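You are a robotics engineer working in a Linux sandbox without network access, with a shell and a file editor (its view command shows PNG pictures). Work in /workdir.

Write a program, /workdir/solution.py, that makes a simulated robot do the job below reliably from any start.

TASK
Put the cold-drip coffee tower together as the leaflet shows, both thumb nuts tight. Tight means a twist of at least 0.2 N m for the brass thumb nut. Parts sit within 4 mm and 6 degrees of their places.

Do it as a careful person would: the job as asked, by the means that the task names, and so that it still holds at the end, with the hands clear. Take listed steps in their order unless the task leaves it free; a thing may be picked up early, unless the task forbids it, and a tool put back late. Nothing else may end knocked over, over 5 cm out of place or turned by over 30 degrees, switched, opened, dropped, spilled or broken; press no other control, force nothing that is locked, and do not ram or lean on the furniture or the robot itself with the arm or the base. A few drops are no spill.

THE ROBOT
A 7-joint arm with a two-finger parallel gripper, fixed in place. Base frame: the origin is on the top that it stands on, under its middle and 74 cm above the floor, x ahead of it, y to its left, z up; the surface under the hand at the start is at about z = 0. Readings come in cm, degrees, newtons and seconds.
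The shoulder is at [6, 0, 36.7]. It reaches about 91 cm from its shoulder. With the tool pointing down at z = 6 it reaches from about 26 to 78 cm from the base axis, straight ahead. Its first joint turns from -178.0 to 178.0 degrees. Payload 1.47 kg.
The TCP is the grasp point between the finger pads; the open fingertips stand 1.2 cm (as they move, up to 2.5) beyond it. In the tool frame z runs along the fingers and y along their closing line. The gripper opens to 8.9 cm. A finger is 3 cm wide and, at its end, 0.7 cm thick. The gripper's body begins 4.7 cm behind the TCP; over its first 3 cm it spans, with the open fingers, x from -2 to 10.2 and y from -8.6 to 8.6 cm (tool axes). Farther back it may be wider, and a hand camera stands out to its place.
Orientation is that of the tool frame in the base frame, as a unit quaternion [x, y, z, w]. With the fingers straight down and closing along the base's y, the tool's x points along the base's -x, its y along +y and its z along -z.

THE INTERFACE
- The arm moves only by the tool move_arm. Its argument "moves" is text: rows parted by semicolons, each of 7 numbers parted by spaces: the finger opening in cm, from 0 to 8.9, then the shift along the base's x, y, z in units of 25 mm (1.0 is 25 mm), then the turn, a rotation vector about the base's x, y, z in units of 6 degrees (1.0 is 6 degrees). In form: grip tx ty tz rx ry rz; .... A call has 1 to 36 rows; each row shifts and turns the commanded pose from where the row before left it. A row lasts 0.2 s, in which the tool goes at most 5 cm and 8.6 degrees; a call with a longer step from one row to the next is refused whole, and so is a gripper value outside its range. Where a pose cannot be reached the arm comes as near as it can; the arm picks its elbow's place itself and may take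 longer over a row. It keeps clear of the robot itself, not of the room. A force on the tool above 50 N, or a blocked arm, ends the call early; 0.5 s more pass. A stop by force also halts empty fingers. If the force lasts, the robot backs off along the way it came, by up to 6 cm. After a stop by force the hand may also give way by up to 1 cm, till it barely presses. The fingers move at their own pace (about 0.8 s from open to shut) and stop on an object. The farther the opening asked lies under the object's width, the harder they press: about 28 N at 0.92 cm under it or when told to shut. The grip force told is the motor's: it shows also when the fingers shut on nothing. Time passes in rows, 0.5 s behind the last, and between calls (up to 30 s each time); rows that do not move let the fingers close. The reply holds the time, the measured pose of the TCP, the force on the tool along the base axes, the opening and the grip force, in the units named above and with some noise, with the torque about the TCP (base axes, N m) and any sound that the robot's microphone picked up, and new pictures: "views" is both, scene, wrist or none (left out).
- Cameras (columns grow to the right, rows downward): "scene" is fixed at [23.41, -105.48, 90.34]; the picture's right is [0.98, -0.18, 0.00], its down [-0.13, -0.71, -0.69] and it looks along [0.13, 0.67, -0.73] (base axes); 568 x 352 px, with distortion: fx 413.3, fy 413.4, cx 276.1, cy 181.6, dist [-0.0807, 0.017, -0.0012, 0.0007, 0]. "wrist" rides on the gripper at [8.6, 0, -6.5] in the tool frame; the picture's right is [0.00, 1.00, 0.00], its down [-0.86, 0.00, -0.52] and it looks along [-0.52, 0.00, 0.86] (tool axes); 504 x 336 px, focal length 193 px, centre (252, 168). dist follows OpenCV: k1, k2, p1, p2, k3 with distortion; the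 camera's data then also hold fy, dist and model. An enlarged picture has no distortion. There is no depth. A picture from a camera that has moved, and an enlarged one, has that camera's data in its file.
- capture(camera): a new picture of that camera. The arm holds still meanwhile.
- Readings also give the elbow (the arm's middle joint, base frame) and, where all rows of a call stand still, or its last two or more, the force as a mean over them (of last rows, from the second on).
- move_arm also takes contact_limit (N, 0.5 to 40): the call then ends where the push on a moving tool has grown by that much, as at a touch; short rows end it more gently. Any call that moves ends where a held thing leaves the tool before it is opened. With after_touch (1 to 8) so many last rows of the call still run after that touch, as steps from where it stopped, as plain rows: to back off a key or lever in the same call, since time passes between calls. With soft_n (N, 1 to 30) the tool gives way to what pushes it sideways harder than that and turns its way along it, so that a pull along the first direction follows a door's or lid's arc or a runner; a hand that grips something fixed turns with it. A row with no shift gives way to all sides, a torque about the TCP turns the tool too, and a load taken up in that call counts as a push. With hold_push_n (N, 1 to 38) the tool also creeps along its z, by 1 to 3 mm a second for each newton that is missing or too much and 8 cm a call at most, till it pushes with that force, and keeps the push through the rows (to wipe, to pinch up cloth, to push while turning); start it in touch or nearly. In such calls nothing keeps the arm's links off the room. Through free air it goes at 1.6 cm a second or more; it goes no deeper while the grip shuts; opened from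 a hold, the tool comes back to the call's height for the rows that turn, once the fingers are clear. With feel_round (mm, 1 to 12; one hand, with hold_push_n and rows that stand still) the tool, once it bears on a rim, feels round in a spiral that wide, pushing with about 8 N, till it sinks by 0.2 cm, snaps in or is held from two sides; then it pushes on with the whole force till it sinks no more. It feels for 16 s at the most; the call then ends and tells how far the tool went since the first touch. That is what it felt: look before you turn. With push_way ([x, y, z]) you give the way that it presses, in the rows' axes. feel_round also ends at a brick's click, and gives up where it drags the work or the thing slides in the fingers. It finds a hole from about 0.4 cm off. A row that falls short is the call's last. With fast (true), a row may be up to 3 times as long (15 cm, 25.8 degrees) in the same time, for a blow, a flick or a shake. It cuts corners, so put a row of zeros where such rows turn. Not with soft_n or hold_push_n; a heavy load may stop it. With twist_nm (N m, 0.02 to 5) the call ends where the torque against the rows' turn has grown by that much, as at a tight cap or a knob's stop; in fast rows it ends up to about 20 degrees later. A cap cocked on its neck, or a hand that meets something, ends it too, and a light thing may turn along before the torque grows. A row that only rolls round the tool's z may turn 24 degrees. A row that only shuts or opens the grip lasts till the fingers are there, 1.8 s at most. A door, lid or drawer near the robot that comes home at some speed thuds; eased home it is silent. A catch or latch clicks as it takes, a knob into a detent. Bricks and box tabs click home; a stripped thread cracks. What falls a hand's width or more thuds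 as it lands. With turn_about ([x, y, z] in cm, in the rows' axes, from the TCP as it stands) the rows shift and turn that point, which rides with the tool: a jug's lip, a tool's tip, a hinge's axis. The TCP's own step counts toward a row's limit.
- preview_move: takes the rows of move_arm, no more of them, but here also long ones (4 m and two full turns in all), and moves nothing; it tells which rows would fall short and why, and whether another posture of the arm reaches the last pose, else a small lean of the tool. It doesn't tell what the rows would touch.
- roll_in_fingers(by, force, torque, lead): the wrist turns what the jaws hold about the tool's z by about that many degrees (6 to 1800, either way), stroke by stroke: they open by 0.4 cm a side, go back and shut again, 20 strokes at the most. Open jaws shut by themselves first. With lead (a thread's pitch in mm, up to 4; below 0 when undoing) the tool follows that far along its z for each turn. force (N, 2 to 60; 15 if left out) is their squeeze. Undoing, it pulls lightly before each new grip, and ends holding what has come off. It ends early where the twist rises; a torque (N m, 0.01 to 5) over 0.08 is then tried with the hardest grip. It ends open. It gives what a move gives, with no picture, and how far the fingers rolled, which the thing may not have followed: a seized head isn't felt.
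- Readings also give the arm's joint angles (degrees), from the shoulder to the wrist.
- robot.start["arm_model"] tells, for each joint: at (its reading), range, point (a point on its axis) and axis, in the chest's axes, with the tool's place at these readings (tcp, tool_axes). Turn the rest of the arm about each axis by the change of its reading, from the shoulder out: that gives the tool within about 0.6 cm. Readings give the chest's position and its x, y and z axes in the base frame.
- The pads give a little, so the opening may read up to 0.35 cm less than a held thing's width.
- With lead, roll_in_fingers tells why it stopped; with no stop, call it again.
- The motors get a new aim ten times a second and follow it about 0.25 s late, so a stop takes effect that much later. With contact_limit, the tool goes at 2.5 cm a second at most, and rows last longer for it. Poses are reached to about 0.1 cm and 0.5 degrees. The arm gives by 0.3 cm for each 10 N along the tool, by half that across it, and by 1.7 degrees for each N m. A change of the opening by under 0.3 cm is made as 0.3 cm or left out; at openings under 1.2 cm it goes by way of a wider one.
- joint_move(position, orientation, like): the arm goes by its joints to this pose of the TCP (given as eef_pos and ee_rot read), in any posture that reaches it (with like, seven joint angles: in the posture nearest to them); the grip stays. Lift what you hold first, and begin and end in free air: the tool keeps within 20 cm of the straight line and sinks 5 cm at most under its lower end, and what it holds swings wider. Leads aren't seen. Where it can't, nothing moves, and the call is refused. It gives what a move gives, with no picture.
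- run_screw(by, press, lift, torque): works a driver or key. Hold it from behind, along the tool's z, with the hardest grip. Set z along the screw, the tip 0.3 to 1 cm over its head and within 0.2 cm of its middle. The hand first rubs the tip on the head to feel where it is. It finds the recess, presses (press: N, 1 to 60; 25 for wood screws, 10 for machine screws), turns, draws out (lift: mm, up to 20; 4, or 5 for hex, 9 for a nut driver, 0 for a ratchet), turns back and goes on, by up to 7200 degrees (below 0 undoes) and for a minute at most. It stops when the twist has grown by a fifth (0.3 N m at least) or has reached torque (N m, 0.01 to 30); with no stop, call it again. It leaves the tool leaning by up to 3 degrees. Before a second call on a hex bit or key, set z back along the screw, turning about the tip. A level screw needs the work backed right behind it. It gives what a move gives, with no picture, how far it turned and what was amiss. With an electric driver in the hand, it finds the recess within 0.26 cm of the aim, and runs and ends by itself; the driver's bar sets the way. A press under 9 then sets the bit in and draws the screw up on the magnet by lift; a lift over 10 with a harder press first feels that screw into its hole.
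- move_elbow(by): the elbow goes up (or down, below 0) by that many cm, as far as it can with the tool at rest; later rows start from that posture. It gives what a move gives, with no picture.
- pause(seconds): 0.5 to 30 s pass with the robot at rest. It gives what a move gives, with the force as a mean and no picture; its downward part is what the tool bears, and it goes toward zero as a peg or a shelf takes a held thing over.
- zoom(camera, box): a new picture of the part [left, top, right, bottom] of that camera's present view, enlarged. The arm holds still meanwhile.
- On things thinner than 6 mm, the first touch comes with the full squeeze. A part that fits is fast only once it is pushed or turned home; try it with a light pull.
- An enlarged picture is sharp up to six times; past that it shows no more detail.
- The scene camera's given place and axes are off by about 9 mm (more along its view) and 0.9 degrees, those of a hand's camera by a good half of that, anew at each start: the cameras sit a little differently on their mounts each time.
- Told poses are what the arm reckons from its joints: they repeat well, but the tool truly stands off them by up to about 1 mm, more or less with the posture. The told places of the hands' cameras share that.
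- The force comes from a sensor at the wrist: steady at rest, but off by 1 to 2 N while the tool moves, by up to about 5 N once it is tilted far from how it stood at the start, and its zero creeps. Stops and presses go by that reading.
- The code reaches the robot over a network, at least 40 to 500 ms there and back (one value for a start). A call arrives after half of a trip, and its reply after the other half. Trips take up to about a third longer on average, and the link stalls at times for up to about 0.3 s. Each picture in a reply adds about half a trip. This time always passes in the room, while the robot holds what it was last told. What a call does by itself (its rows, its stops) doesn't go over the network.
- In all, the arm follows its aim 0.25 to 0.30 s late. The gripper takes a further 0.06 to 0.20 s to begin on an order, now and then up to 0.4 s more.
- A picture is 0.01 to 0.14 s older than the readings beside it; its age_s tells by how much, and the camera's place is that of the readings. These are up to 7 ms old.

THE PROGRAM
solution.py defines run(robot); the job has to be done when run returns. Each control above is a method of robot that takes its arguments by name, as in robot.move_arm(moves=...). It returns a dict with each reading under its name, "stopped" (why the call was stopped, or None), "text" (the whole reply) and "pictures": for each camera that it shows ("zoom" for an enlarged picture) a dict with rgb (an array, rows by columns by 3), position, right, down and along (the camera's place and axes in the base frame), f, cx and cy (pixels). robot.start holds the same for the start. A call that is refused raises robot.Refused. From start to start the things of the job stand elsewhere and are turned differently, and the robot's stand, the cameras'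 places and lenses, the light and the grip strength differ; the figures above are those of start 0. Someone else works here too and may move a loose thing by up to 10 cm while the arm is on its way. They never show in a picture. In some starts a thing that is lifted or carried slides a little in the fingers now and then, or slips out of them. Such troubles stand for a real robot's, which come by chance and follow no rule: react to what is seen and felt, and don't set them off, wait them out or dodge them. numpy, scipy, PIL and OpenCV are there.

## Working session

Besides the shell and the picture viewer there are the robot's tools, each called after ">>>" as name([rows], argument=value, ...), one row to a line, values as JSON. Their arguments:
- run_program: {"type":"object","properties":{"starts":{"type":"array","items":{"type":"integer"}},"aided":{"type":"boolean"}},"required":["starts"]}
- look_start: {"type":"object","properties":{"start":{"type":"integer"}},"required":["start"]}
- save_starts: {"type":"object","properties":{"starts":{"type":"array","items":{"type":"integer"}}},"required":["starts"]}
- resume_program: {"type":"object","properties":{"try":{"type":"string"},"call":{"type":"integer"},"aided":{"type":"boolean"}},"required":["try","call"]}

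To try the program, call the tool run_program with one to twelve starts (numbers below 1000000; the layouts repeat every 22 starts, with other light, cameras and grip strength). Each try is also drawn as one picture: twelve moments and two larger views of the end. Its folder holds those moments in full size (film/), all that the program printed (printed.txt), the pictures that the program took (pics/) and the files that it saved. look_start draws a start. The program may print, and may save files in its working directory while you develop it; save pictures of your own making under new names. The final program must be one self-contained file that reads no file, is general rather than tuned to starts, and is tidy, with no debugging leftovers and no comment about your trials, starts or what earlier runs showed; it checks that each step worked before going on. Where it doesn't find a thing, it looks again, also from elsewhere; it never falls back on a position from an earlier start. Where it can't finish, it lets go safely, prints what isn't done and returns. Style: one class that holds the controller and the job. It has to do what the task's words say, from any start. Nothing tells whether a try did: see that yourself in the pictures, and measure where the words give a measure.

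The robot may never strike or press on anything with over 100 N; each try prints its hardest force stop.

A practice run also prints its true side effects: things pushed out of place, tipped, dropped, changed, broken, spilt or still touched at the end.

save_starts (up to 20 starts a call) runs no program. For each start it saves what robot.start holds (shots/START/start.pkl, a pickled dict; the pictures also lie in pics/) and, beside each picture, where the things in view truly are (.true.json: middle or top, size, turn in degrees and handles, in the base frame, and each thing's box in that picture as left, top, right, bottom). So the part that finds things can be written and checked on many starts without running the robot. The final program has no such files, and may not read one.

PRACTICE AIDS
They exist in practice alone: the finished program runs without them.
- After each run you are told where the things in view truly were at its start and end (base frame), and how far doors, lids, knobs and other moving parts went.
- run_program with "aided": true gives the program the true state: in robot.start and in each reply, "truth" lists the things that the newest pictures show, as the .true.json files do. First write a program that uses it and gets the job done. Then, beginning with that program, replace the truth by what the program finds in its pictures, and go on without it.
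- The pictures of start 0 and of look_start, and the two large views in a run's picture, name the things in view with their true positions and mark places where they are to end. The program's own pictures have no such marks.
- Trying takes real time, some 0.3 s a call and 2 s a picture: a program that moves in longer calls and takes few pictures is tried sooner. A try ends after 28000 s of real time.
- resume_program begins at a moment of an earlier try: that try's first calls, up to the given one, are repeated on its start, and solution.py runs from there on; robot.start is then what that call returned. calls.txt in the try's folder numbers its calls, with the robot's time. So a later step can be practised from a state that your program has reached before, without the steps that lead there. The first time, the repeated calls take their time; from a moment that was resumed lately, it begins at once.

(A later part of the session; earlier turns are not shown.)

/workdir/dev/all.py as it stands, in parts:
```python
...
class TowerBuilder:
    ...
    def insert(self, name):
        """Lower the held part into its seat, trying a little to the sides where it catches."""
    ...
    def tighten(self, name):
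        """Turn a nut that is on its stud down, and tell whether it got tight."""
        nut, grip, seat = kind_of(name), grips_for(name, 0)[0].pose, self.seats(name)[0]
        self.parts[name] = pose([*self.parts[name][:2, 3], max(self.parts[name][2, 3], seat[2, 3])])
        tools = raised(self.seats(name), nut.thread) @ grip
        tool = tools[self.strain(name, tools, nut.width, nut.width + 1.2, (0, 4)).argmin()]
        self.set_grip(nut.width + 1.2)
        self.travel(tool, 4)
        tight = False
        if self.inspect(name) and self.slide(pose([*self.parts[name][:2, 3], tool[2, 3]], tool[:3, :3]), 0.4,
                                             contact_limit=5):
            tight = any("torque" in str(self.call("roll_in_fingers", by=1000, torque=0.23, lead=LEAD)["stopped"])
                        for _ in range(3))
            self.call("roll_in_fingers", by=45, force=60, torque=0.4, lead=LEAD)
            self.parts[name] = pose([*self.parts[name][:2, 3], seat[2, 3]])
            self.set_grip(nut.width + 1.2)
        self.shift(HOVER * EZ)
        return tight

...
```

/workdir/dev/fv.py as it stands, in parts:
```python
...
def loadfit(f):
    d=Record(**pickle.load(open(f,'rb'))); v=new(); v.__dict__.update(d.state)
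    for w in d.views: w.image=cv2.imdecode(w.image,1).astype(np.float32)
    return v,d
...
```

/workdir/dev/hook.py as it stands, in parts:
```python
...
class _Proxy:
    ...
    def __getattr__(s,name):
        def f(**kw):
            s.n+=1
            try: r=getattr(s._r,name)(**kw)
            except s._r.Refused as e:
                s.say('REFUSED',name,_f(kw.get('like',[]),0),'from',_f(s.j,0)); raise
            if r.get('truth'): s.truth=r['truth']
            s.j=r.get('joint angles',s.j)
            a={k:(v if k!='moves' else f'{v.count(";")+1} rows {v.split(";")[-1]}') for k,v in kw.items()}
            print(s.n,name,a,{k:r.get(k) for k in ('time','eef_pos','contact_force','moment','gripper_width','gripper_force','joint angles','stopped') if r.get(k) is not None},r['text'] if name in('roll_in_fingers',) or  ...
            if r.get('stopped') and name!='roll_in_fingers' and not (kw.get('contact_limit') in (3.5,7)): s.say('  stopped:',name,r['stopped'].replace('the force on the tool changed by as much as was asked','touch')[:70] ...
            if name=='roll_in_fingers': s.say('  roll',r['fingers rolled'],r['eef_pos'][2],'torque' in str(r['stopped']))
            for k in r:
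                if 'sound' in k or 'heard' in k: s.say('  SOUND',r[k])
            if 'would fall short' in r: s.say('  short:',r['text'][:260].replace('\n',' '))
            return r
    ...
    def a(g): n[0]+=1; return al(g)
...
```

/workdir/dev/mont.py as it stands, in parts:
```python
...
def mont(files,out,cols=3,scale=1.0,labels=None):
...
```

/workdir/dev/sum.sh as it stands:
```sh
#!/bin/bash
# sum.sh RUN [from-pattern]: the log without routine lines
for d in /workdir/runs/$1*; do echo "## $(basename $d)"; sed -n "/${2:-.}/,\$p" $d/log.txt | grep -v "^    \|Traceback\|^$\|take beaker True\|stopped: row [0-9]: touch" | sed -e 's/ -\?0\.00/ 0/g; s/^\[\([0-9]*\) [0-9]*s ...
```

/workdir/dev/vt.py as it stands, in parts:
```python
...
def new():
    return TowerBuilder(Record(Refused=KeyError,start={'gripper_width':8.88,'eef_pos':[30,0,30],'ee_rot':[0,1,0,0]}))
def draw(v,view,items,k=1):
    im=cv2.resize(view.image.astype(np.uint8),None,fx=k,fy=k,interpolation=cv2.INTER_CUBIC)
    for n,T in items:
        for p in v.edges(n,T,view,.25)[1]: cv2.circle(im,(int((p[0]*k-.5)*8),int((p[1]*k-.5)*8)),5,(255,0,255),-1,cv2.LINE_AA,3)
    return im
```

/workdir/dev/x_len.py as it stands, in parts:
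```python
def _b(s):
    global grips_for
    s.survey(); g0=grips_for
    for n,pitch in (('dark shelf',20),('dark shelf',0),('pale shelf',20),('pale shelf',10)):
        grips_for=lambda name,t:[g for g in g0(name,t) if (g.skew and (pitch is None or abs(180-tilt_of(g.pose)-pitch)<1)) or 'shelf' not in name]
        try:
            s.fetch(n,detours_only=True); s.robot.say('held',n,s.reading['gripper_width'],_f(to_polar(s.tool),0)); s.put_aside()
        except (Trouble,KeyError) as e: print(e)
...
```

```bash
cd /workdir; N=80 W=150 dev/sum.sh 037_start36; tail -5 runs/037_start36/printed.txt | cut -c1-400; N=60 W=150 dev/sum.sh 037_start31;  N=60 W=150 dev/sum.sh 037_start38
```

```text
## 037_start36
61 survey lens [0.34 0.30 -0.56 -0.08 -0.58 0.24] missing set() clutter 1343
61=beaker 95=darkshelf 133=cup 171=filter 207=paleshelf 
227 REFUSED joint_move [40 -11 -24 152 -76 8 28] from [68 10 -50 150 -148 -32 35]
244=nut1 
262   stopped: joint_move the held thing left the tool [50.08, -6.6, 31.1]
262   SOUND thud
262 TROUBLE the nut 1 slipped out of the fingers [50 -7 31]
274 patches [52 -4 0] [42 -4 23] [39 7 0]
287 best_rest nut 1 q0.92 tilt 0 views 3
287 relocate nut 1 [51.3 -4.2 0.0] tilt 0
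287 choose_grasp nut 1 cost 12.9 1s pick [46 -5 3 6 50 173] w2.7 grip [-0.7 0.0 3.2]
287 choose_grasp nut 1 cost 12.0 1s pick [46 -5 3 6 50 173] w2.7 grip [-0.7 0.0 3.2]
1000.0 950.0 231.0T 45.0 331=nut2 97.0 130.0 143.0 45.0 
378 review nut 2 True q0.85 [0.11 0.11 0.21 -0.52 0.13 -0.02]
384 inspect nut 2 True q0.75 [-0.41 -0.13 0]
103.0 140.0 154.0 45.0 
393 review nut 2 True q0.85 [0.28 0.09 0.20 -0.55 1.85 -0.03]
100.0 140.0 152.0 45.0 
408 review nut 2 True q0.89 [0.17 0.04 0.10 -0.37 1.86 0.01]
101.0 289.0 90.0 45.0 94.0 145.0 60.0 45.0 26.0T 45.0 451=tank 484=lid 
509 measure_held q0.93 [0.05 0 0.27 0 0.21 0] w5.8
526=valve 
526 choose_grasp valve cost 9.6 5s pick [45 7 3 9 13 96] w2.2 grip [-2.0 -0.0 8.6]
562 END ['beaker', 'dark shelf', 'cup', 'filter', 'pale shelf', 'nut 1', 'nut 2', 'tank', 'lid', 'valve'] t 1156.0
Trying again: the nut 2 is not home.
Trying again: the nut 2 is not home.
Trying again: the nut 2 is not home.
Trying again: the nut 2 is not home.
The tower is together and both nuts are tight.
## 037_start31
52 reach FAILED [31 110 38 -0 0 -0]
52 reach FAILED [31 110 44 -0 0 -0]
57 survey lens [-0.70 0.58 0.64 -0.23 0.47 0.42] missing set() clutter 1135
57=beaker 
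57 choose_grasp beaker cost inf 2s 
81   stopped: row 7: touch [59.85, 37.7, 6.47]
83 put_aside beaker at [66 35 0]
99   stopped: row 8: the held thing left the tool [59.69, 37.92, 12.97]
99 TROUBLE the beaker slipped out of the fingers [60 38 13]
112 patches [54 45 0] [71 44 0] [44 43 0]
121 best_rest beaker q0.51 tilt 90 views 3
130 best_rest beaker q0.13 tilt 90 views 3
144 best_rest beaker q0.17 tilt 90 views 3
156 patches [55 44 0] [58 20 0] [59 31 0]
165 best_rest beaker q0.52 tilt 90 views 3
175 best_rest beaker q0.20 tilt 0 views 3
186 best_rest beaker q0.16 tilt 90 views 3
225 reach FAILED [31 110 38 -0 0 -0]
225 reach FAILED [31 110 44 -0 0 -0]
230 patches [41 43 0] [46 37 0] [80 44 0]
242 best_rest beaker q0.14 tilt 90 views 3
253 best_rest beaker q0.28 tilt 90 views 3
261 best_rest beaker q0.15 tilt 90 views 2
261 TROUBLE the beaker was not found [67 36 13]
323 reach FAILED [31 110 38 -0 0 -0]
323 reach FAILED [31 110 44 -0 0 -0]
328 TROUBLE the beaker was not found [51 -1 38]
340 patches [39 35 0] [51 19 0] [33 32 0]
350 best_rest beaker q0.11 tilt 90 views 3
361 best_rest beaker q0.21 tilt 0 views 3
372 best_rest beaker q0.25 tilt 0 views 3
385 patches [18 43 0] [67 34 0] [70 25 0]
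394 best_rest beaker q0.22 tilt 90 views 3
408 best_rest beaker q0.12 tilt 90 views 3
417 best_rest beaker q0.11 tilt 0 views 3
455 reach FAILED [31 110 38 -0 0 -0]
455 reach FAILED [31 110 44 -0 0 -0]
460 patches [-18 32 0] [-14 44 0] [71 44 0]
460 reach FAILED [34 127 8 -0 -0 -0]
460 reach FAILED [34 127 14 -0 -0 -0]
461 reach FAILED [41 141 8 -0 0 -14]
467 best_rest beaker q0.28 tilt 90 views 1
476 best_rest beaker q0.19 tilt 90 views 3
488 best_rest beaker q0.13 tilt 90 views 3
488 TROUBLE the beaker was not found [59 36 9]
549 reach FAILED [31 110 38 -0 0 -0]
549 reach FAILED [31 110 44 -0 0 -0]
554 TROUBLE the beaker was not found [51 -1 38]
566 patches [45 43 0] [56 43 0] [35 19 0]
579 best_rest beaker q0.17 tilt 0 views 3
589 best_rest beaker q0.50 tilt 90 views 3
605 best_rest beaker q0.14 tilt 90 views 3
618 patches [60 33 0] [41 17 0] [93 81 0]
628 best_rest beaker q0.25 tilt 90 views 3
641 best_rest beaker q0.25 tilt 90 views 3
678 reach FAILED [31 110 38 -0 0 -0]
678 reach FAILED [31 110 44 -0 0 -0]
683 patches [48 43 0] [69 24 0] [5 43 0]
697 best_rest beaker q0.23 tilt 0 views 3
708 best_rest beaker q0.14 tilt 0 views 3
## 037_start38
55 survey lens [0.25 0.31 0.28 -0.49 -0.34 0.08] missing set() clutter 1265
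55 choose_grasp beaker cost 7.2 7s pick [84 26 6 9 -49 10] w5.8 grip [-0.3 0.0 6.4]
55=beaker 
55 choose_grasp beaker cost inf 2s 
55 choose_grasp beaker cost 7.2 4s pick [84 26 6 9 -49 10] w5.8 grip [-0.3 0.0 6.4]
83   stopped: row 7: touch [39.49, 29.71, 6.74]
85 put_aside beaker at [45 41 0]
132=darkshelf 169=cup 204=filter 
226 inspect cup True q0.69 [0.01 0.02 0]
242=paleshelf 275=nut1 
290   stopped: row 7: the held thing left the tool [41.89, 40.92, 8.03]
290 TROUBLE the nut 1 slipped out of the fingers [42 41 8]
302 patches [42 41 0] [50 26 2] [58 20 2]
311 best_rest nut 1 q0.91 tilt 0 views 3
311 relocate nut 1 [41.8 40.9 0.0] tilt 0
1000.0 960.0 204.0T 45.0 355=nut2 1000.0 970.0 204.0T 45.0 403=tank 
418   stopped: row 8: the held thing left the tool [12.0, 27.6, 14.44]
418 TROUBLE the tank slipped out of the fingers [12 28 14]
430 patches [12 28 0] [20 45 0] [24 45 0]
430 reach FAILED [23 77 16 -0 -0 0]
430 reach FAILED [23 77 22 -0 -0 0]
441 best_rest tank q-0.04 tilt 0 views 3
452 best_rest tank q-0.20 tilt 59 views 3
464 best_rest tank q-0.23 tilt 90 views 3
478 patches [16 15 0] [12 29 0] [44 30 0]
478 reach FAILED [21 28 8 -0 -0 28]
478 reach FAILED [21 28 14 -0 -0 28]
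479 reach FAILED [20 38 9 0 -0 108]
492 best_rest tank q-0.25 tilt 59 views 3
501 best_rest tank q-0.01 tilt 90 views 3
545 patches [18 14 0] [27 43 0] [-7 43 0]
545 reach FAILED [21 22 8 -0 -0 29]
545 reach FAILED [21 22 14 -0 -0 29]
546 reach FAILED [19 33 9 0 -0 108]
562 best_rest tank q-0.18 tilt 90 views 3
575 best_rest tank q-0.19 tilt 90 views 3
575 TROUBLE the tank was not found [2 46 8]
641 TROUBLE the tank was not found [1 31 38]
653 patches [44 20 0] [17 15 0] [5 44 0]
662 best_rest tank q-0.12 tilt 59 views 3
662 reach FAILED [21 24 8 -0 -0 28]
662 reach FAILED [21 24 14 -0 -0 28]
663 reach FAILED [19 35 9 0 -0 108]
676 best_rest tank q-0.17 tilt 90 views 3
689 patches [24 34 0] [-7 31 0] [20 45 0]
698 best_rest tank q-0.17 tilt 90 views 3
698 reach FAILED [35 129 8 -0 0 -17]
698 reach FAILED [35 129 14 -0 0 -17]
705 reach FAILED [36 137 8 -0 0 -24]
706 best_rest tank q-0.14 tilt 59 views 2
717 best_rest tank q-0.19 tilt 59 views 3
758 patches [-9 13 0] [27 43 0] [26 31 0]
758 reach FAILED [22 166 16 -0 0 -26]
758 reach FAILED [22 166 22 -0 0 -26]
761 reach FAILED [25 176 12 -0 0 -37]
767 best_rest tank q0.30 tilt 90 views 1
780 best_rest tank q-0.21 tilt 90 views 3
789 best_rest tank q-0.16 tilt 0 views 3
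789 TROUBLE the tank was not found [18 36 10]
854 TROUBLE the tank was not found [1 31 38]
```

```bash
cd /workdir; grep -n "roll_in_fingers" runs/037_start36/raw.txt | sed -e "s/'eef_pos'/p/; s/'contact_force'/F/; s/'gripper_width'/w/; s/'gripper_force'/gf/; s/'joint angles'/j/; s/'torque': 0.23, 'lead': 1.25//; s/roll_in_fingers//" | cut -c1-330 | sed -n 5,14p; sed -n '/^3[5-7][0-9] /p' runs/037_start36/raw.txt | grep "joint_move\|contact_limit" | tail -3 | cut -c1-100,380-700; grep -i "side\|wall" runs/037_start36/printed.txt runs/037_start36/calls.txt | head
```

```text
423:371  {'by': 1000, } {'time': 708.7, p: [32.77, -2.94, 26.36], F: [0.1, -0.1, 0.6], 'moment': [-0.01, 0.0, -0.01], w: 4.12, gf: 0.1, j: [16.7, -39.8, -22.4, 159.7, -16.7, 59.3, 59.4], 'stopped': 'the arm was blocked (forearm on something outside); the commanded pose is now the measured one'} time: 708.7
440:372  {'by': 1000, } {'time': 720.8, p: [32.83, -3.05, 26.12], F: [0.0, -0.2, 0.6], 'moment': [0.01, 0.0, -0.01], w: 3.96, gf: 0.1, j: [17.7, -39.6, -23.1, 159.8, -18.0, 59.0, 23.2], 'stopped': 'the arm was blocked (forearm on something outside); the commanded pose is now the measured one'} time: 720.8
457:373  {'by': 1000, } {'time': 732.3, p: [32.72, -2.91, 25.89], F: [0.0, -0.3, 0.4], 'moment': [0.03, -0.01, -0.01], w: 4.08, gf: 0.0, j: [19.7, -39.1, -24.4, 159.5, -19.3, 59.7, 104.8], 'stopped': 'the arm was blocked (forearm on something outside); the commanded pose is now the measured one'} time: 732.3
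474:374  {'by': 45, 'force': 60, 'torque': 0.4, 'lead': 1.25} {'time': 738.6, p: [32.8, -2.92, 25.88], F: [0.1, -0.1, 0.4], 'moment': [-0.01, 0.0, -0.02], w: 4.08, gf: 0.1, j: [-1.1, -36.3, -4.0, 160.3, -4.6, 56.6, 137.3]} time: 738.6
502:386  {'by': 1000, } {'time': 765.0, p: [32.82, -3.0, 26.17], F: [0.3, -0.3, 0.4], 'moment': [0.03, 0.04, -0.02], w: 4.12, gf: 0.0, j: [18.0, -39.4, -23.6, 159.5, -17.7, 59.4, 51.5], 'stopped': 'the arm was blocked (forearm on something outside); the commanded pose is now the measured one'} time: 765.0
519:387  {'by': 1000, } {'time': 777.6, p: [32.85, -3.05, 25.94], F: [0.2, -0.4, 0.4], 'moment': [0.03, 0.02, -0.02], w: 4.04, gf: 0.1, j: [18.9, -39.2, -24.3, 159.6, -18.9, 59.1, 13.6], 'stopped': 'the arm was blocked (forearm on something outside); the commanded pose is now the measured one'} time: 777.6
536:388  {'by': 1000, } {'time': 790.1, p: [32.82, -3.01, 25.65], F: [0.1, -0.3, 0.4], 'moment': [0.03, 0.02, -0.01], w: 4.04, gf: 0.1, j: [20.3, -39.0, -25.3, 159.7, -20.0, 59.2, 96.1], 'stopped': 'the arm was blocked (forearm on something outside); the commanded pose is now the measured one'} time: 790.1
553:389  {'by': 45, 'force': 60, 'torque': 0.4, 'lead': 1.25} {'time': 796.3, p: [32.82, -2.99, 25.63], F: [0.2, -0.5, 0.3], 'moment': [0.05, 0.02, -0.01], w: 4.08, gf: 0.1, j: [-0.1, -35.9, -5.2, 160.5, -5.4, 56.2, 128.9]} time: 796.3
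581:401  {'by': 1000, } {'time': 823.0, p: [32.81, -2.99, 26.14], F: [0.2, -0.4, 0.4], 'moment': [0.05, 0.03, -0.02], w: 3.96, gf: 0.0, j: [17.9, -39.4, -23.7, 159.5, -17.5, 59.3, 52.4], 'stopped': 'the arm was blocked (forearm on something outside); the commanded pose is now the measured one'} time: 823.0
598:402  {'by': 1000, } {'time': 836.0, p: [32.89, -3.06, 25.9], F: [0.3, -0.3, 0.4], 'moment': [0.02, 0.04, -0.01], w: 4.08, gf: 0.0, j: [19.1, -39.1, -24.8, 159.4, -18.6, 59.2, 13.7], 'stopped': 'the arm was blocked (forearm on something outside); the commanded pose is now the measured one'} time: 836.0
366 joint_move {'position': [35.82797661211692, -3.2080790343303867, 33.65000044563706], 'like': [-6.86, -3.2, 33.67], 'contact_force': [-0.2, -0.2, 0.5], 'moment': [0.02, -0.03, -0.01], 'gripper_width': 3.84, 'gripper_force': 0.1, 'joint angles': [-6.0, -34.5, -0.1, 146.2, 0.1, 68.2, -10.4]} 
367 joint_move {'position': [32.66838912857753, -2.8682569101411106, 30.44621320936008], 'like': [7., -2.89, 30.44], 'contact_force': [0.0, -0.3, 0.6], 'moment': [0.02, 0.0, -0.01], 'gripper_width': 3.84, 'gripper_force': 0.0, 'joint angles': [6.8, -41.6, -11.7, 155.2, -8.3, 66.0, -2.8]} 
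370 move_arm {'moves': '11 rows  3.9000 0.0039 -0.0003 -0.1459 -0.0013 -0.0000 0.0001', 'contact_lim
```

View /workdir/runs/037_start36/film.png

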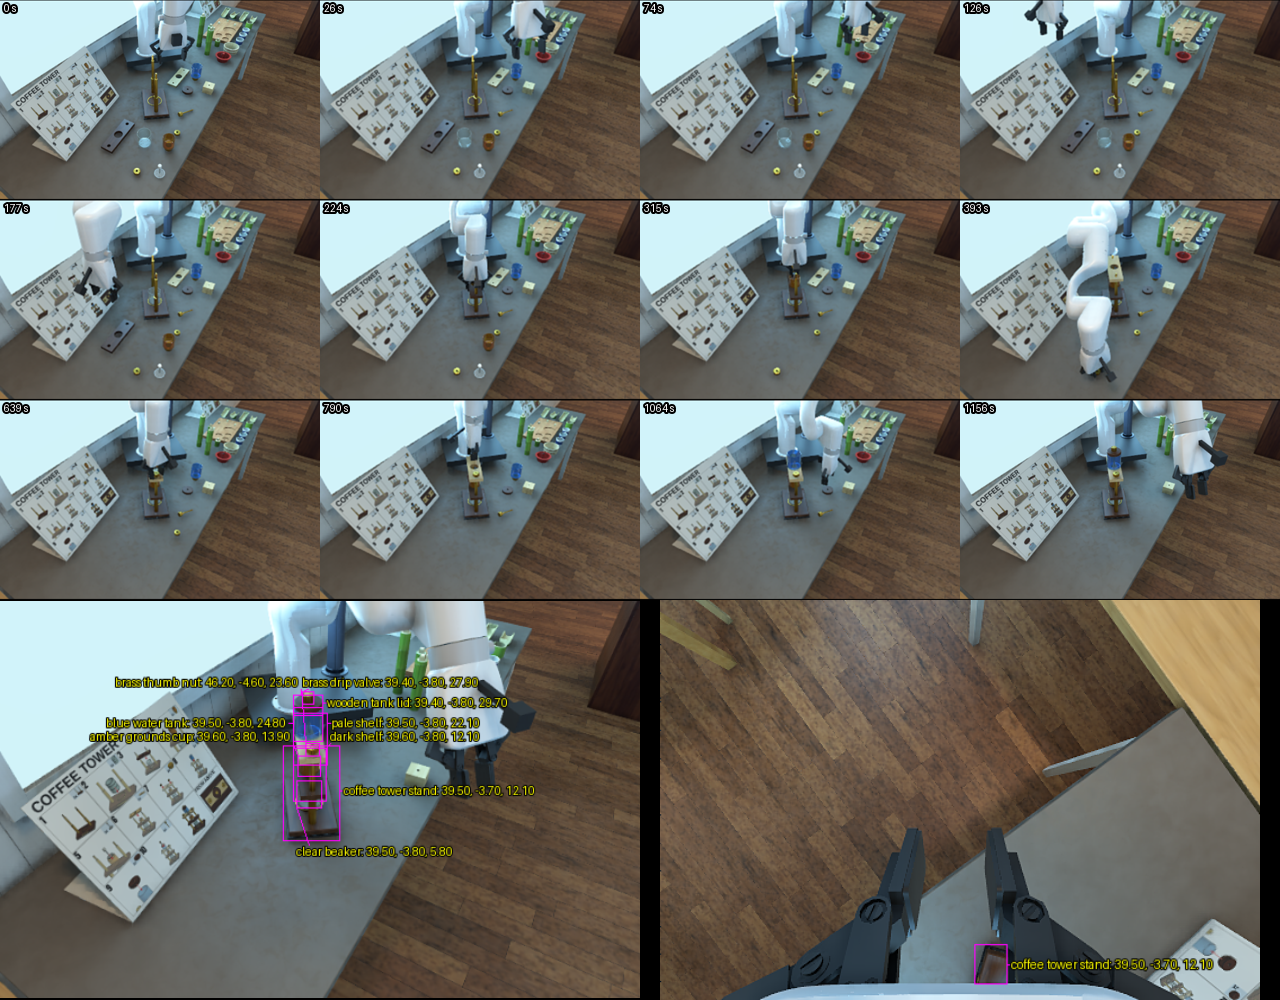

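```bash
cd /workdir; N=140 W=150 dev/sum.sh 037_start31 | tail -n +60 | grep -v "reach FAILED\|q0.[0-3]"; ls runs/037_start31/*.pkl | head -30 | xargs -n1 basename | tr '\n' ' '; cat dev/fv.py | head -40
```

```text
720 TROUBLE the beaker was not found [-5 43 10]
786 TROUBLE the beaker was not found [51 -1 38]
798 patches [64 44 0] [77 30 0] [42 20 2]
818 best_rest beaker q0.64 tilt 90 views 3
818 relocate beaker [76.7 31.9 2.9] tilt 90
818 choose_grasp beaker cost 7.2 3s pick [77 20 4 37 -27 109] w5.8 grip [-1.9 -0.0 5.1]
825 inspect beaker True q0.60 [0.02 -0.01 0.12]
830 inspect beaker False q0.54 [0.00 0 0]
831 take beaker False F0.0
831 choose_grasp beaker cost 8.3 3s pick [78 20 4 14 -22 -79] w5.8 grip [-1.1 0.0 5.2]
838 inspect beaker True q0.57 [0.03 -0.01 -0.10]
843 inspect beaker False q0.47 [0.00 0 0]
844 take beaker False F0.0
844 choose_grasp beaker cost 11.3 3s pick [77 20 4 37 -27 109] w5.8 grip [-1.9 -0.0 5.1]
851 inspect beaker True q0.60 [0.00 0.04 0.14]
856 inspect beaker False q0.55 [0.00 0 0]
857 take beaker False F0.0
857 choose_grasp beaker cost 12.3 3s pick [78 20 4 14 -22 -79] w5.8 grip [-1.1 0.0 5.2]
857 choose_grasp beaker cost 11.2 4s pick [77 20 4 37 -27 -71] w5.8 grip [-1.9 0.0 5.1]
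864 inspect beaker True q0.56 [0.00 0 -0.12]
869 inspect beaker False q0.48 [0.00 0 0]
870 take beaker False F0.0
870 choose_grasp beaker cost 12.3 4s pick [77 20 4 37 -27 -71] w5.8 grip [-1.9 0.0 5.1]
870 choose_grasp beaker cost 11.2 5s pick [77 20 4 37 -27 -71] w5.8 grip [-1.9 0.0 5.1]
877 inspect beaker True q0.57 [-0.01 -0.06 -0.07]
882 inspect beaker False q0.45 [0.00 0 0]
883 take beaker False F0.1
883 choose_grasp beaker cost 15.3 2s pick [77 20 4 37 -27 109] w5.8 grip [-1.9 -0.0 5.1]
883 choose_grasp beaker cost 15.2 3s pick [77 20 4 37 -27 -71] w5.8 grip [-1.9 0.0 5.1]
890 inspect beaker True q0.57 [-0.03 0.06 0.14]
895 inspect beaker False q0.54 [0.00 0 0]
896 take beaker False F0.1
896 choose_grasp beaker cost 16.3 2s pick [77 20 4 37 -27 -71] w5.8 grip [-1.9 0.0 5.1]
896 choose_grasp beaker cost 15.2 3s pick [77 20 4 37 -27 -71] w5.8 grip [-1.9 0.0 5.1]
903 inspect beaker True q0.56 [0.06 -0.06 -0.16]
908 inspect beaker False q0.48 [0.00 0 0]
909 take beaker False F0.0
909 choose_grasp beaker cost 16.3 2s pick [78 20 4 14 -22 -79] w5.8 grip [-1.1 0.0 5.2]
909 choose_grasp beaker cost 18.9 3s pick [78 20 4 14 -22 -79] w5.8 grip [-1.1 0.0 5.2]
916 inspect beaker True q0.56 [-0.01 0.04 0.01]
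921 inspect beaker False q0.48 [0.00 0 0]
922 take beaker False F0.1
922 choose_grasp beaker cost 19.3 3s pick [77 20 4 37 -27 109] w5.8 grip [-1.9 -0.0 5.1]
922 choose_grasp beaker cost 19.2 3s pick [77 20 4 37 -27 -71] w5.8 grip [-1.9 0.0 5.1]
929 inspect beaker True q0.60 [-0.02 0 0.14]
934 inspect beaker False q0.52 [0.00 0 0]
935 take beaker False F0.0
935 choose_grasp beaker cost 20.3 2s pick [77 20 4 37 -27 -71] w5.8 grip [-1.9 0.0 5.1]
935 choose_grasp beaker cost 19.2 2s pick [77 20 4 37 -27 -71] w5.8 grip [-1.9 0.0 5.1]
942 inspect beaker True q0.57 [0.01 -0.02 -0.11]
947 inspect beaker False q0.48 [0.00 0 0]
948 take beaker False F0.3
948 TROUBLE the beaker could not be picked up [78 27 12]
948 TROUBLE the beaker could not be fitted [78 27 12]
951 END [] t 1511.6
ck_57_beaker.pkl ck_57_survey.pkl find_0274_beaker.pkl find_0286_beaker.pkl find_0328_beaker.pkl find_0500_beaker.pkl find_0512_beaker.pkl find_0554_beaker.pkl find_0732_beaker.pkl find_0744_beaker.pkl find_0786_beaker.pkl noway_225.pkl noway_323.pkl noway_455.pkl noway_460.pkl noway_461.pkl noway_466.pkl noway_52.pkl noway_549.pkl noway_678.pkl noway_781.pkl patch_0112_beaker.pkl patch_0156_beaker.pkl patch_0230_beaker.pkl patch_0340_beaker.pkl patch_0385_beaker.pkl patch_0460_beaker.pkl patch_0566_beaker.pkl patch_0618_beaker.pkl patch_0683_beaker.pkl import sys; sys.path.insert(0,'/workdir/dev')
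from vt import *
def loadfit(f):
    d=Record(**pickle.load(open(f,'rb'))); v=new(); v.__dict__.update(d.state)
    for w in d.views: w.image=cv2.imdecode(w.image,1).astype(np.float32)
    return v,d
if __name__=='__main__':
    run=sys.argv[1]; ims=[]; lab=[]
    for n in sys.argv[4:]:
        for f in sorted(glob.glob(f'/workdir/runs/{run}/fit/{int(n):04d}_*')):
            v,d=loadfit(f); ims.append(draw(v,d.views[-1],[(d.name,d.place)],1.5)); lab.append(f'{n} {d.name} {d.share:.2f}')
    mont(ims,'/workdir/v/a.png',int(sys.argv[2]),float(sys.argv[3])/1.5,lab)
```

View /workdir/runs/037_start31/film.png

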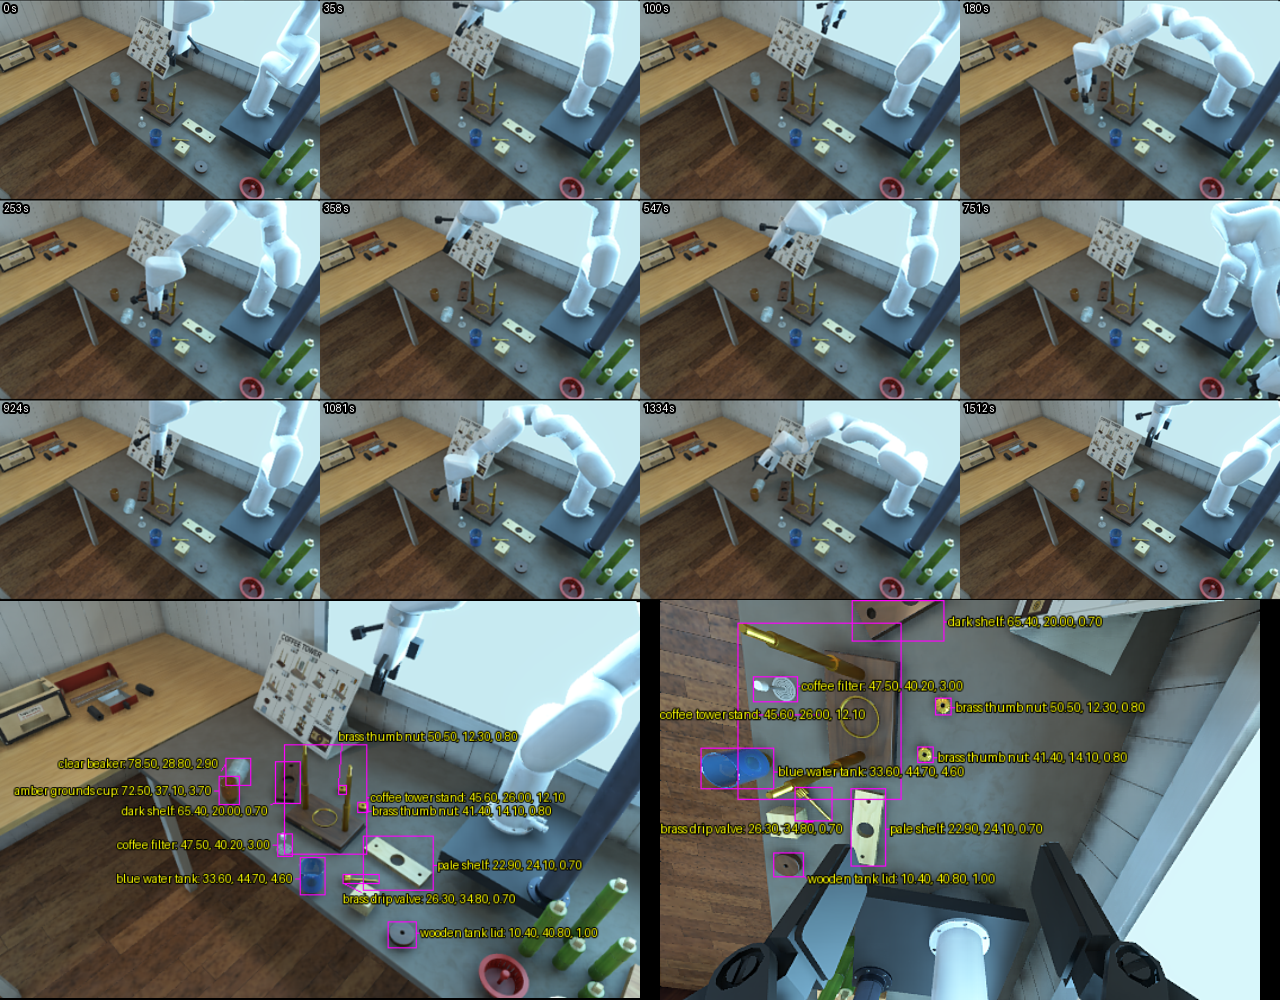

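```bash
cd /workdir; cat dev/vt.py | head -50; sed -n '/^def shape_of/,/^def /p;/^SHAPES/,/^}/p' src/geo.py | head -80; cat > /tmp/r1.py <<'E'
import sys; sys.path.insert(0,'/workdir/dev')
from fv import *
ims=[];lab=[]
for f in sys.argv[1:]:
    v,d=loadfit('/workdir/runs/'+f)
    for w in d.views: ims.append(draw(v,w,[(d.name,d.place)],1.5)); lab.append(f[-20:])
mont(ims,'/workdir/v/a.png',3,0.55,lab)
E
rm -f v/a.png; python3 /tmp/r1.py 037_start31/rest_0121_beaker.pkl 037_start31/rest_0818_beaker.pkl 037_start31/fit/0825_beaker.pkl 037_start31/fit/0830_beaker.pkl 037_start31/fit/0843_beaker.pkl
```

```text
import sys,pickle,json,glob,time,os
sys.path.insert(0,'/workdir/dev')
from mont import mont
ORDER=('geo','hand','job','c_head','c_motion','c_vision','c_find','c_look','c_plan','c_job')
src=''.join(open(f'/workdir/src/{n}.py').read() for n in ORDER if os.path.exists(f'/workdir/src/{n}.py'))
exec(compile(src,'/workdir/dev/all.py','exec')); open('/workdir/dev/all.py','w').write(src)
NAMES={'coffee tower stand':'stand','clear beaker':'beaker','dark shelf':'dark shelf','amber grounds cup':'cup','coffee filter':'filter','pale shelf':'pale shelf','blue water tank':'tank','wooden tank lid':'lid','brass drip valve':'valve','brass thumb nut':'nut','wooden valve holder':'holder'}
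def truth_of(things):
    out={};k=0
    for t in things:
        n=NAMES.get(t['name'])
        if not n: continue
        if n=='nut': k+=1; n=f'nut {k}'
        c=np.array(t['centre'],float)
        if n=='valve': out[n]=pose(c)@turn(EZ,t['yaw']+VOFF)@turn(EY,t['tilt'])@pose([0,0,-4.35])
        else: out[n]=pose(c-[0,0,t['size'][2]/2 if c[2]-t['size'][2]/2>.15 else c[2]])@turn(EZ,t['yaw'])
    return out
VOFF=-90
def new():
    return TowerBuilder(Record(Refused=KeyError,start={'gripper_width':8.88,'eef_pos':[30,0,30],'ee_rot':[0,1,0,0]}))
def draw(v,view,items,k=1):
    im=cv2.resize(view.image.astype(np.uint8),None,fx=k,fy=k,interpolation=cv2.INTER_CUBIC)
    for n,T in items:
        for p in v.edges(n,T,view,.25)[1]: cv2.circle(im,(int((p[0]*k-.5)*8),int((p[1]*k-.5)*8)),5,(255,0,255),-1,cv2.LINE_AA,3)
    return im
SHAPES = {
    "stand": shape([(0, 0, 0.4, 9.8, 6.1), (0, 0.4, 2.3, 9.5, 5.8)]
                   + [(x, *step, 0) for x in POSTS for step in POST_STEPS],
                   [(0, 2.77, 3.47), (0, 2.71, 3.19)]
                   + [(x, z, r) for x in POSTS for z, r in ((11.38, 0.95), (21.38, 0.61), (24.17, 0.3))],
                   [(x, *step) for x in POSTS for step in POST_STEPS]),
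    "beaker": shape([], [(0, 6.66, 2.9), (0, 6.66, 2.68), (0, 0.24, 2.9), (0, 0.6, 2.66)], [(0, 0.3, 6.6, 2.9)],
                    glass=[(0, 0, 6.8, 2.9, 0)], under=([(0, 2.15, 2.9), (0, 4.35, 2.9)], [])),
    "dark shelf": shelf(0.72),
    "cup": vessel(2.5, 7.28),
    "filter": shape([(0, 0, 0.26, 2.05, 0), (0, 0.26, 4.6, 0.25, 0), (0, 4.6, 6.0, 0.7, 0)],
                    [(0, 0.26, 2.04), (0, 5.85, 0.69), (0, 4.64, 0.7)], [(0, 0.3, 4.6, 0.25), (0, 4.7, 5.8, 0.7)],
                    under=([(0, 0, 2.04)], [])),
    "pale shelf": shelf(0.46),
    "nut": shape([(0, 0, 0.45, 0.9, 0), (0, 0.45, 1.6, 1.35, 0)], [(0, 1.6, 0.43), (0, 1.48, 1.32), (0, 0.53, 1.34)],
                 under=([(0, 0, 0.89), (0, 0, 0.43)], [(0, 0.5, 1.5, 1.35), (0, 0, 0.45, 0.9)])),
    "tank": vessel(2.9, 9.06),
    "lid": shape([(0, 0, 0.7, 2.55, 0), (0, 0.7, 1.9, 2.9, 0)],
                 [(0, 1.78, 2.9), (0, 0.68, 2.9), (0, 1.88, 0.54), (0, 1.72, 0.4)], [(0, 0.7, 1.8, 2.9)],
                 under=([(0, 0.03, 2.53), (0, 0, 0.4)], [])),
    "valve": shape([(0, 0.8, 7.1, 0.23, 0), (0, 7.1, 8.7, 1.1, 0), (0, 0, 0.8, 0.06, 0)],
                   [(0, 0.02, 0.06), (0, 7.14, 1.08), (0, 8.64, 1.08)],
                   [(0, 0, 0.8, 0.06, 0.23), (0, 0.8, 7.1, 0.23), (0, 7.1, 8.7, 1.09)]),
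    "holder": shape([(0, 0, 4.0, 2.6, 2.6)], [(0, 3.97, 0.38)], frames=[(3.96, 2.6, 2.6), (0, 2.6, 2.6)]),
}
def shape_of(name):
    return SHAPES[name.rstrip(" 12")]


# ---- geometry

def rotation(vectors):
```

View /workdir/v/a.png

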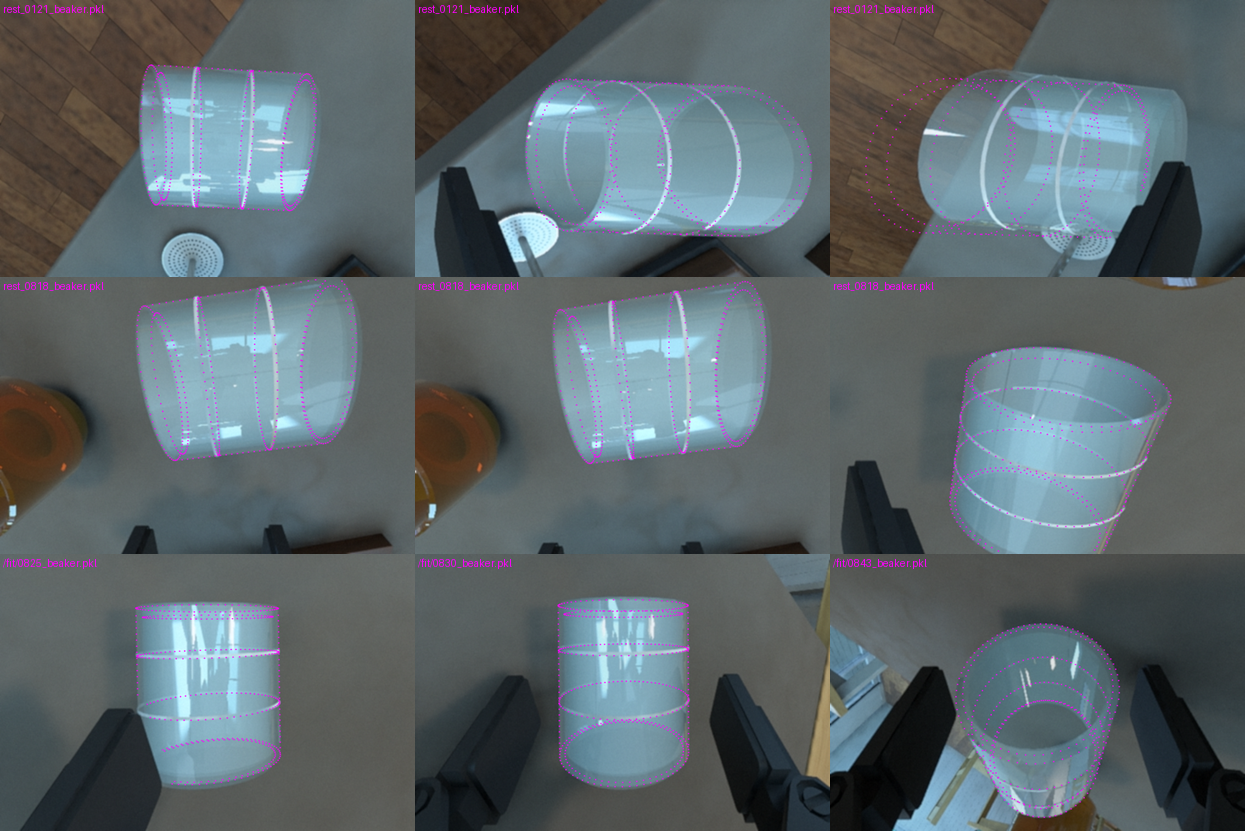

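```bash
cd /workdir; sed -n '/^def shape(/,/^SHAPES/p;/^def outline/,/^def [a-z]*_/p;/^def edge_peaks/,/^$/p' src/geo.py; sed -n 1,50p src/hand.py; ls runs/*/rest_*beaker* | awk -F/ '{print $2}' | uniq -c
```

```text
def shape(solids, rims=(), walls=(), frames=(), glass=(), under=((), ())):
    """A part in its own frame: origin under its middle, z up, x along it.

    solids and glass: (x, z0, z1, half length or radius, half width or 0 for a cylinder)
    rims: circles (x, z, radius); walls: sides of cylinders or cones (x, z0, z1, radius[, top radius]);
    frames: level rectangles (z, half length, half width); under: the rims and walls that show once it has fallen over
    """
    return Record(opaque=list(solids), solids=list(solids) + list(glass), rims=list(rims), walls=list(walls),
                  frames=list(frames), under=under, height=max(s[2] for s in list(solids) + list(glass)))


def shelf(end_hole):
    return shape([(0, 0, 1.4, 8.7, 2.8)], [(0, 1.39, SHELF_HOLE)] + [(x, 1.39, end_hole) for x in POSTS],
                 frames=[(1.38, 8.7, 2.79), (0, 8.7, 2.79)])


def vessel(radius, top):
    return shape([(0, 0, 0.8, 1.4, 0), (0, 0.8, 2.6, 1.7, 0)],
                 [(0, top, radius), (0, top, radius - 0.22), (0, 2.75, radius), (0, 2.96, 1.19)],
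                 [(0, 2.8, top, radius)], glass=[(0, 2.6, top + 0.13, radius, 0)],
                 under=([(0, 0, 1.4)], [(0, 0, 0.8, 1.4, 1.7), (0, 0.8, 2.5, 1.7)]))


POSTS, SHELF_HOLE = (-6.8, 6.8), 1.85
POST_STEPS = ((2.3, 11.4, 0.95), (11.4, 21.4, 0.63), (21.4, 24.2, 0.39))
SHAPES = {
def outline(model, place, eye, spacing):
    """Points along the edges of a part at a place as seen from the eye, and the edges' directions there."""
    points, ways, eye = [], [], carry(inverse(place), [eye])[0]
    more_rims, more_walls = model.under if tilt_of(place) > 45 else ((), ())

    def line(a, b):
        count = max(int(np.linalg.norm(np.subtract(b, a)) / spacing), 3)
        points.append(np.linspace(a, b, count + 2)[1:-1])
        ways.append(np.tile(unit(np.subtract(b, a)), (count, 1)))

    for x, z, radius in [*model.rims, *more_rims]:
        ring = circle(max(int(2 * np.pi * radius / spacing), 16))
        points.append([x, 0, z] + radius * ring)
        ways.append(np.cross(EZ, ring))
    for x, z0, z1, *radii in [*model.walls, *more_walls]:
        off = np.hypot(eye[0] - x, eye[1])
        if off > 2 * radii[0]:
            for side in (-1, 1):
                angle = np.arctan2(eye[1], eye[0] - x) + side * np.arccos(radii[0] / off)
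                out = np.array([np.cos(angle), np.sin(angle), 0])
                line([x, 0, z0] + radii[0] * out, [x, 0, z1] + radii[-1] * out)
    for z, hx, hy in model.frames:
        corners = [(hx, hy, z), (-hx, hy, z), (-hx, -hy, z), (hx, -hy, z)]
        for a, b in zip(corners, corners[1:] + corners[:1]):
            line(a, b)
    return carry(place, np.concatenate(points)), np.concatenate(ways) @ place[:3, :3].T


def skin(solids, spacing):
    """Points on the tops and sides of solids."""
    points = []
    for x, z0, z1, hx, hy in solids:
        if hy:
            xs, ys = np.meshgrid(*(np.linspace(-h, h, int(2 * h / spacing) + 2) for h in (hx, hy)))
            top = np.c_[xs.ravel(), ys.ravel()]
            rim = top[(np.abs(top) == [hx, hy]).any(axis=1)]
        else:
            rings = [r * circle(int(6.3 * r / spacing) + 3)[:, :2] for r in np.arange(hx, 0, -spacing)]
            top, rim = np.concatenate(rings), rings[0]
        points.append(np.c_[top, np.full(len(top), z1)] + x * EX)
        points += [np.c_[rim, np.full(len(rim), z)] + x * EX for z in np.arange(z0, z1 - 0.2, 1.5 * spacing)]
    return np.concatenate(points)


# ---- pictures

def sample(image, pixels):
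    """The image read between its pixels; zero outside of it."""
    flat = (pixels.reshape(-1, pixels.shape[-2], 2) - 0.5).astype(np.float32)
    values = [cv2.remap(image, flat[i:i + 30000], None, cv2.INTER_LINEAR) for i in range(0, len(flat), 30000)]
    return np.concatenate(values).reshape(pixels.shape[:-1] + image.shape[2:])


def edge_field(image, blur, faint=1.5):
def edge_peaks(image, pixels, normals, reach, length):
    """Across each edge point: the offsets at which the image has an edge of that length, and how clear each is."""
    offsets = np.arange(-reach - 3, reach + 3.1, 0.5)
    across = pixels[:, None] + offsets[:, None] * normals[:, None]
    along = (normals[:, ::-1] * [1, -1])[:, None]
    profile = np.mean([sample(image, across + step * along) for step in np.linspace(-0.5, 0.5, 5) * length], axis=0)
    slope = 2 * np.sqrt((ndimage.gaussian_filter1d(profile, 1.6, axis=1, order=1) ** 2).mean(axis=2)) + 1e-6
    before, here, after = slope[:, 5:-7], slope[:, 6:-6], slope[:, 7:-5]
    peak = (here > before) & (here >= after)
    exact = offsets[6:-6] + peak * 0.25 * (before - after) / np.minimum(before - 2 * here + after, -1e-6)
    rival = ndimage.maximum_filter1d(slope, 13, axis=1)[:, 6:-6]
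    return exact, peak * here ** 2 / (here ** 2 + 2.5 ** 2) * here / rival



SHOULDER = np.array([6, 0, 36.7])
DOWN = turn(EX, 180)
ACROSS = turn(EZ, 90)
LENS = pose([8.64, 0, -6.43]) @ turn(EY, -31.15) @ ACROSS
WIDE_F, WIDE_SIZE = 192.8, np.array([504, 336])
OPEN, HOVER = 8.9, 7.0
CELL, MAP_SIZE = 0.4, 320
LEVEL, UPWARD = np.eye(6)[[0, 1, 5]], np.eye(6)[2]
HAND_SOLIDS = [(0.35, -8, -4.7, 2.45, 5.0), (0, -15, -8, 3.4, 5.0), (0, -18, -15, 5.2, 0), (0, -28, -18, 4.2, 0),
               (-4.35, -11.8, -8.2, 1.15, 1.6), (9.05, -9.6, -6.4, 1.65, 1.25),
               (4.3, -14, -10.6, 0.8, 0.5), (5.8, -13, -9.5, 0.7, 0.5), (7.2, -12, -8.5, 0.7, 0.5)]

# The arm, from the shoulder out: each joint's offset from the one before, and its axis.
ARM = [(SHOULDER, EZ), (0 * EZ, EY), (29.3 * EZ, EZ), (5.25 * EX, EY), ((-7.76, 0, 34.25), EZ), (0 * EZ, EY),
       ((-7.6, 0, 9.71), EZ)]
JOINT_MIDDLE, JOINT_PLAY = np.array([0, 1, 0, 89, 0, 41.5, 0]), np.array([175, 117, 175, 92, 175, 136.5, 175])
FOLD_LIMITS = np.array([171, 152])  # of the elbow and the wrist, where the arm goes by its joints
JOINT_LEVERS = np.array([1.1, 1.1, 0.5, 0.9, 0.4, 0.5, 0.2])  # about how far the hand goes for each degree
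# Its links: the joint that carries each, its two ends in that joint's frame, and its radius.
LINKS = [(5, (0, 2, 0), (0, -5.5, 0), 4.2), (5, (0, 0, 0), (-7.6, 0, 0), 4.0),
         (4, (0, -5.5, 0), (0, 0, -12), 4.3), (4, (0, 0, -12), (0, 0, -26), 4.4),
         (3, (-7.76, 0, 20.25), (0, -6.5, 0), 4.8), (3, (0, 2.8, 0), (0, -6.5, 0), 4.8)]
WRIST_ROLLS = np.array([0, -45, 45, -100, 100])
MAST = np.array([-10.5, 17, 0])  # the pole on the robot's plate


def fingertip(opening):
    """How far the fingertips stand beyond the TCP at an opening."""
    return np.sqrt(5.5 ** 2 - (opening / 2 - 0.9) ** 2) - 3.0


def finger_solids(opening):
    """The fingers and their links, in the tool frame turned so that x runs along the closing line."""
    tip, half = fingertip(opening), opening / 2
    link, knuckle = (5.05 + 0.02 * opening - 0.0155 * opening ** 2) / 2, 4.2 + 0.26 * opening
    return [(side * (half + out), back, front, hx, hy) for side in (-1, 1)
            for out, back, front, hx, hy in ((0.35, tip - 3.9, tip, 0.35, 1.6), (1.0, tip - 3.9, tip - 0.9, 0.35, 0.85),
                                             (1.4, tip - 7.5, tip - 3.7, 1.5, 1.4),
                                             (link, -knuckle - 4, 1.3 - knuckle, link, 1.4))]


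def dot(first, second):
    return (first * second).sum(axis=-1, keepdims=True)


def swing(vectors, axes, degrees):
    """Vectors turned about axes that stand square to them."""
    return vectors * np.cos(np.radians(degrees)) + np.cross(axes, vectors) * np.sin(np.radians(degrees))
      1 037_start26
     28 037_start31
```

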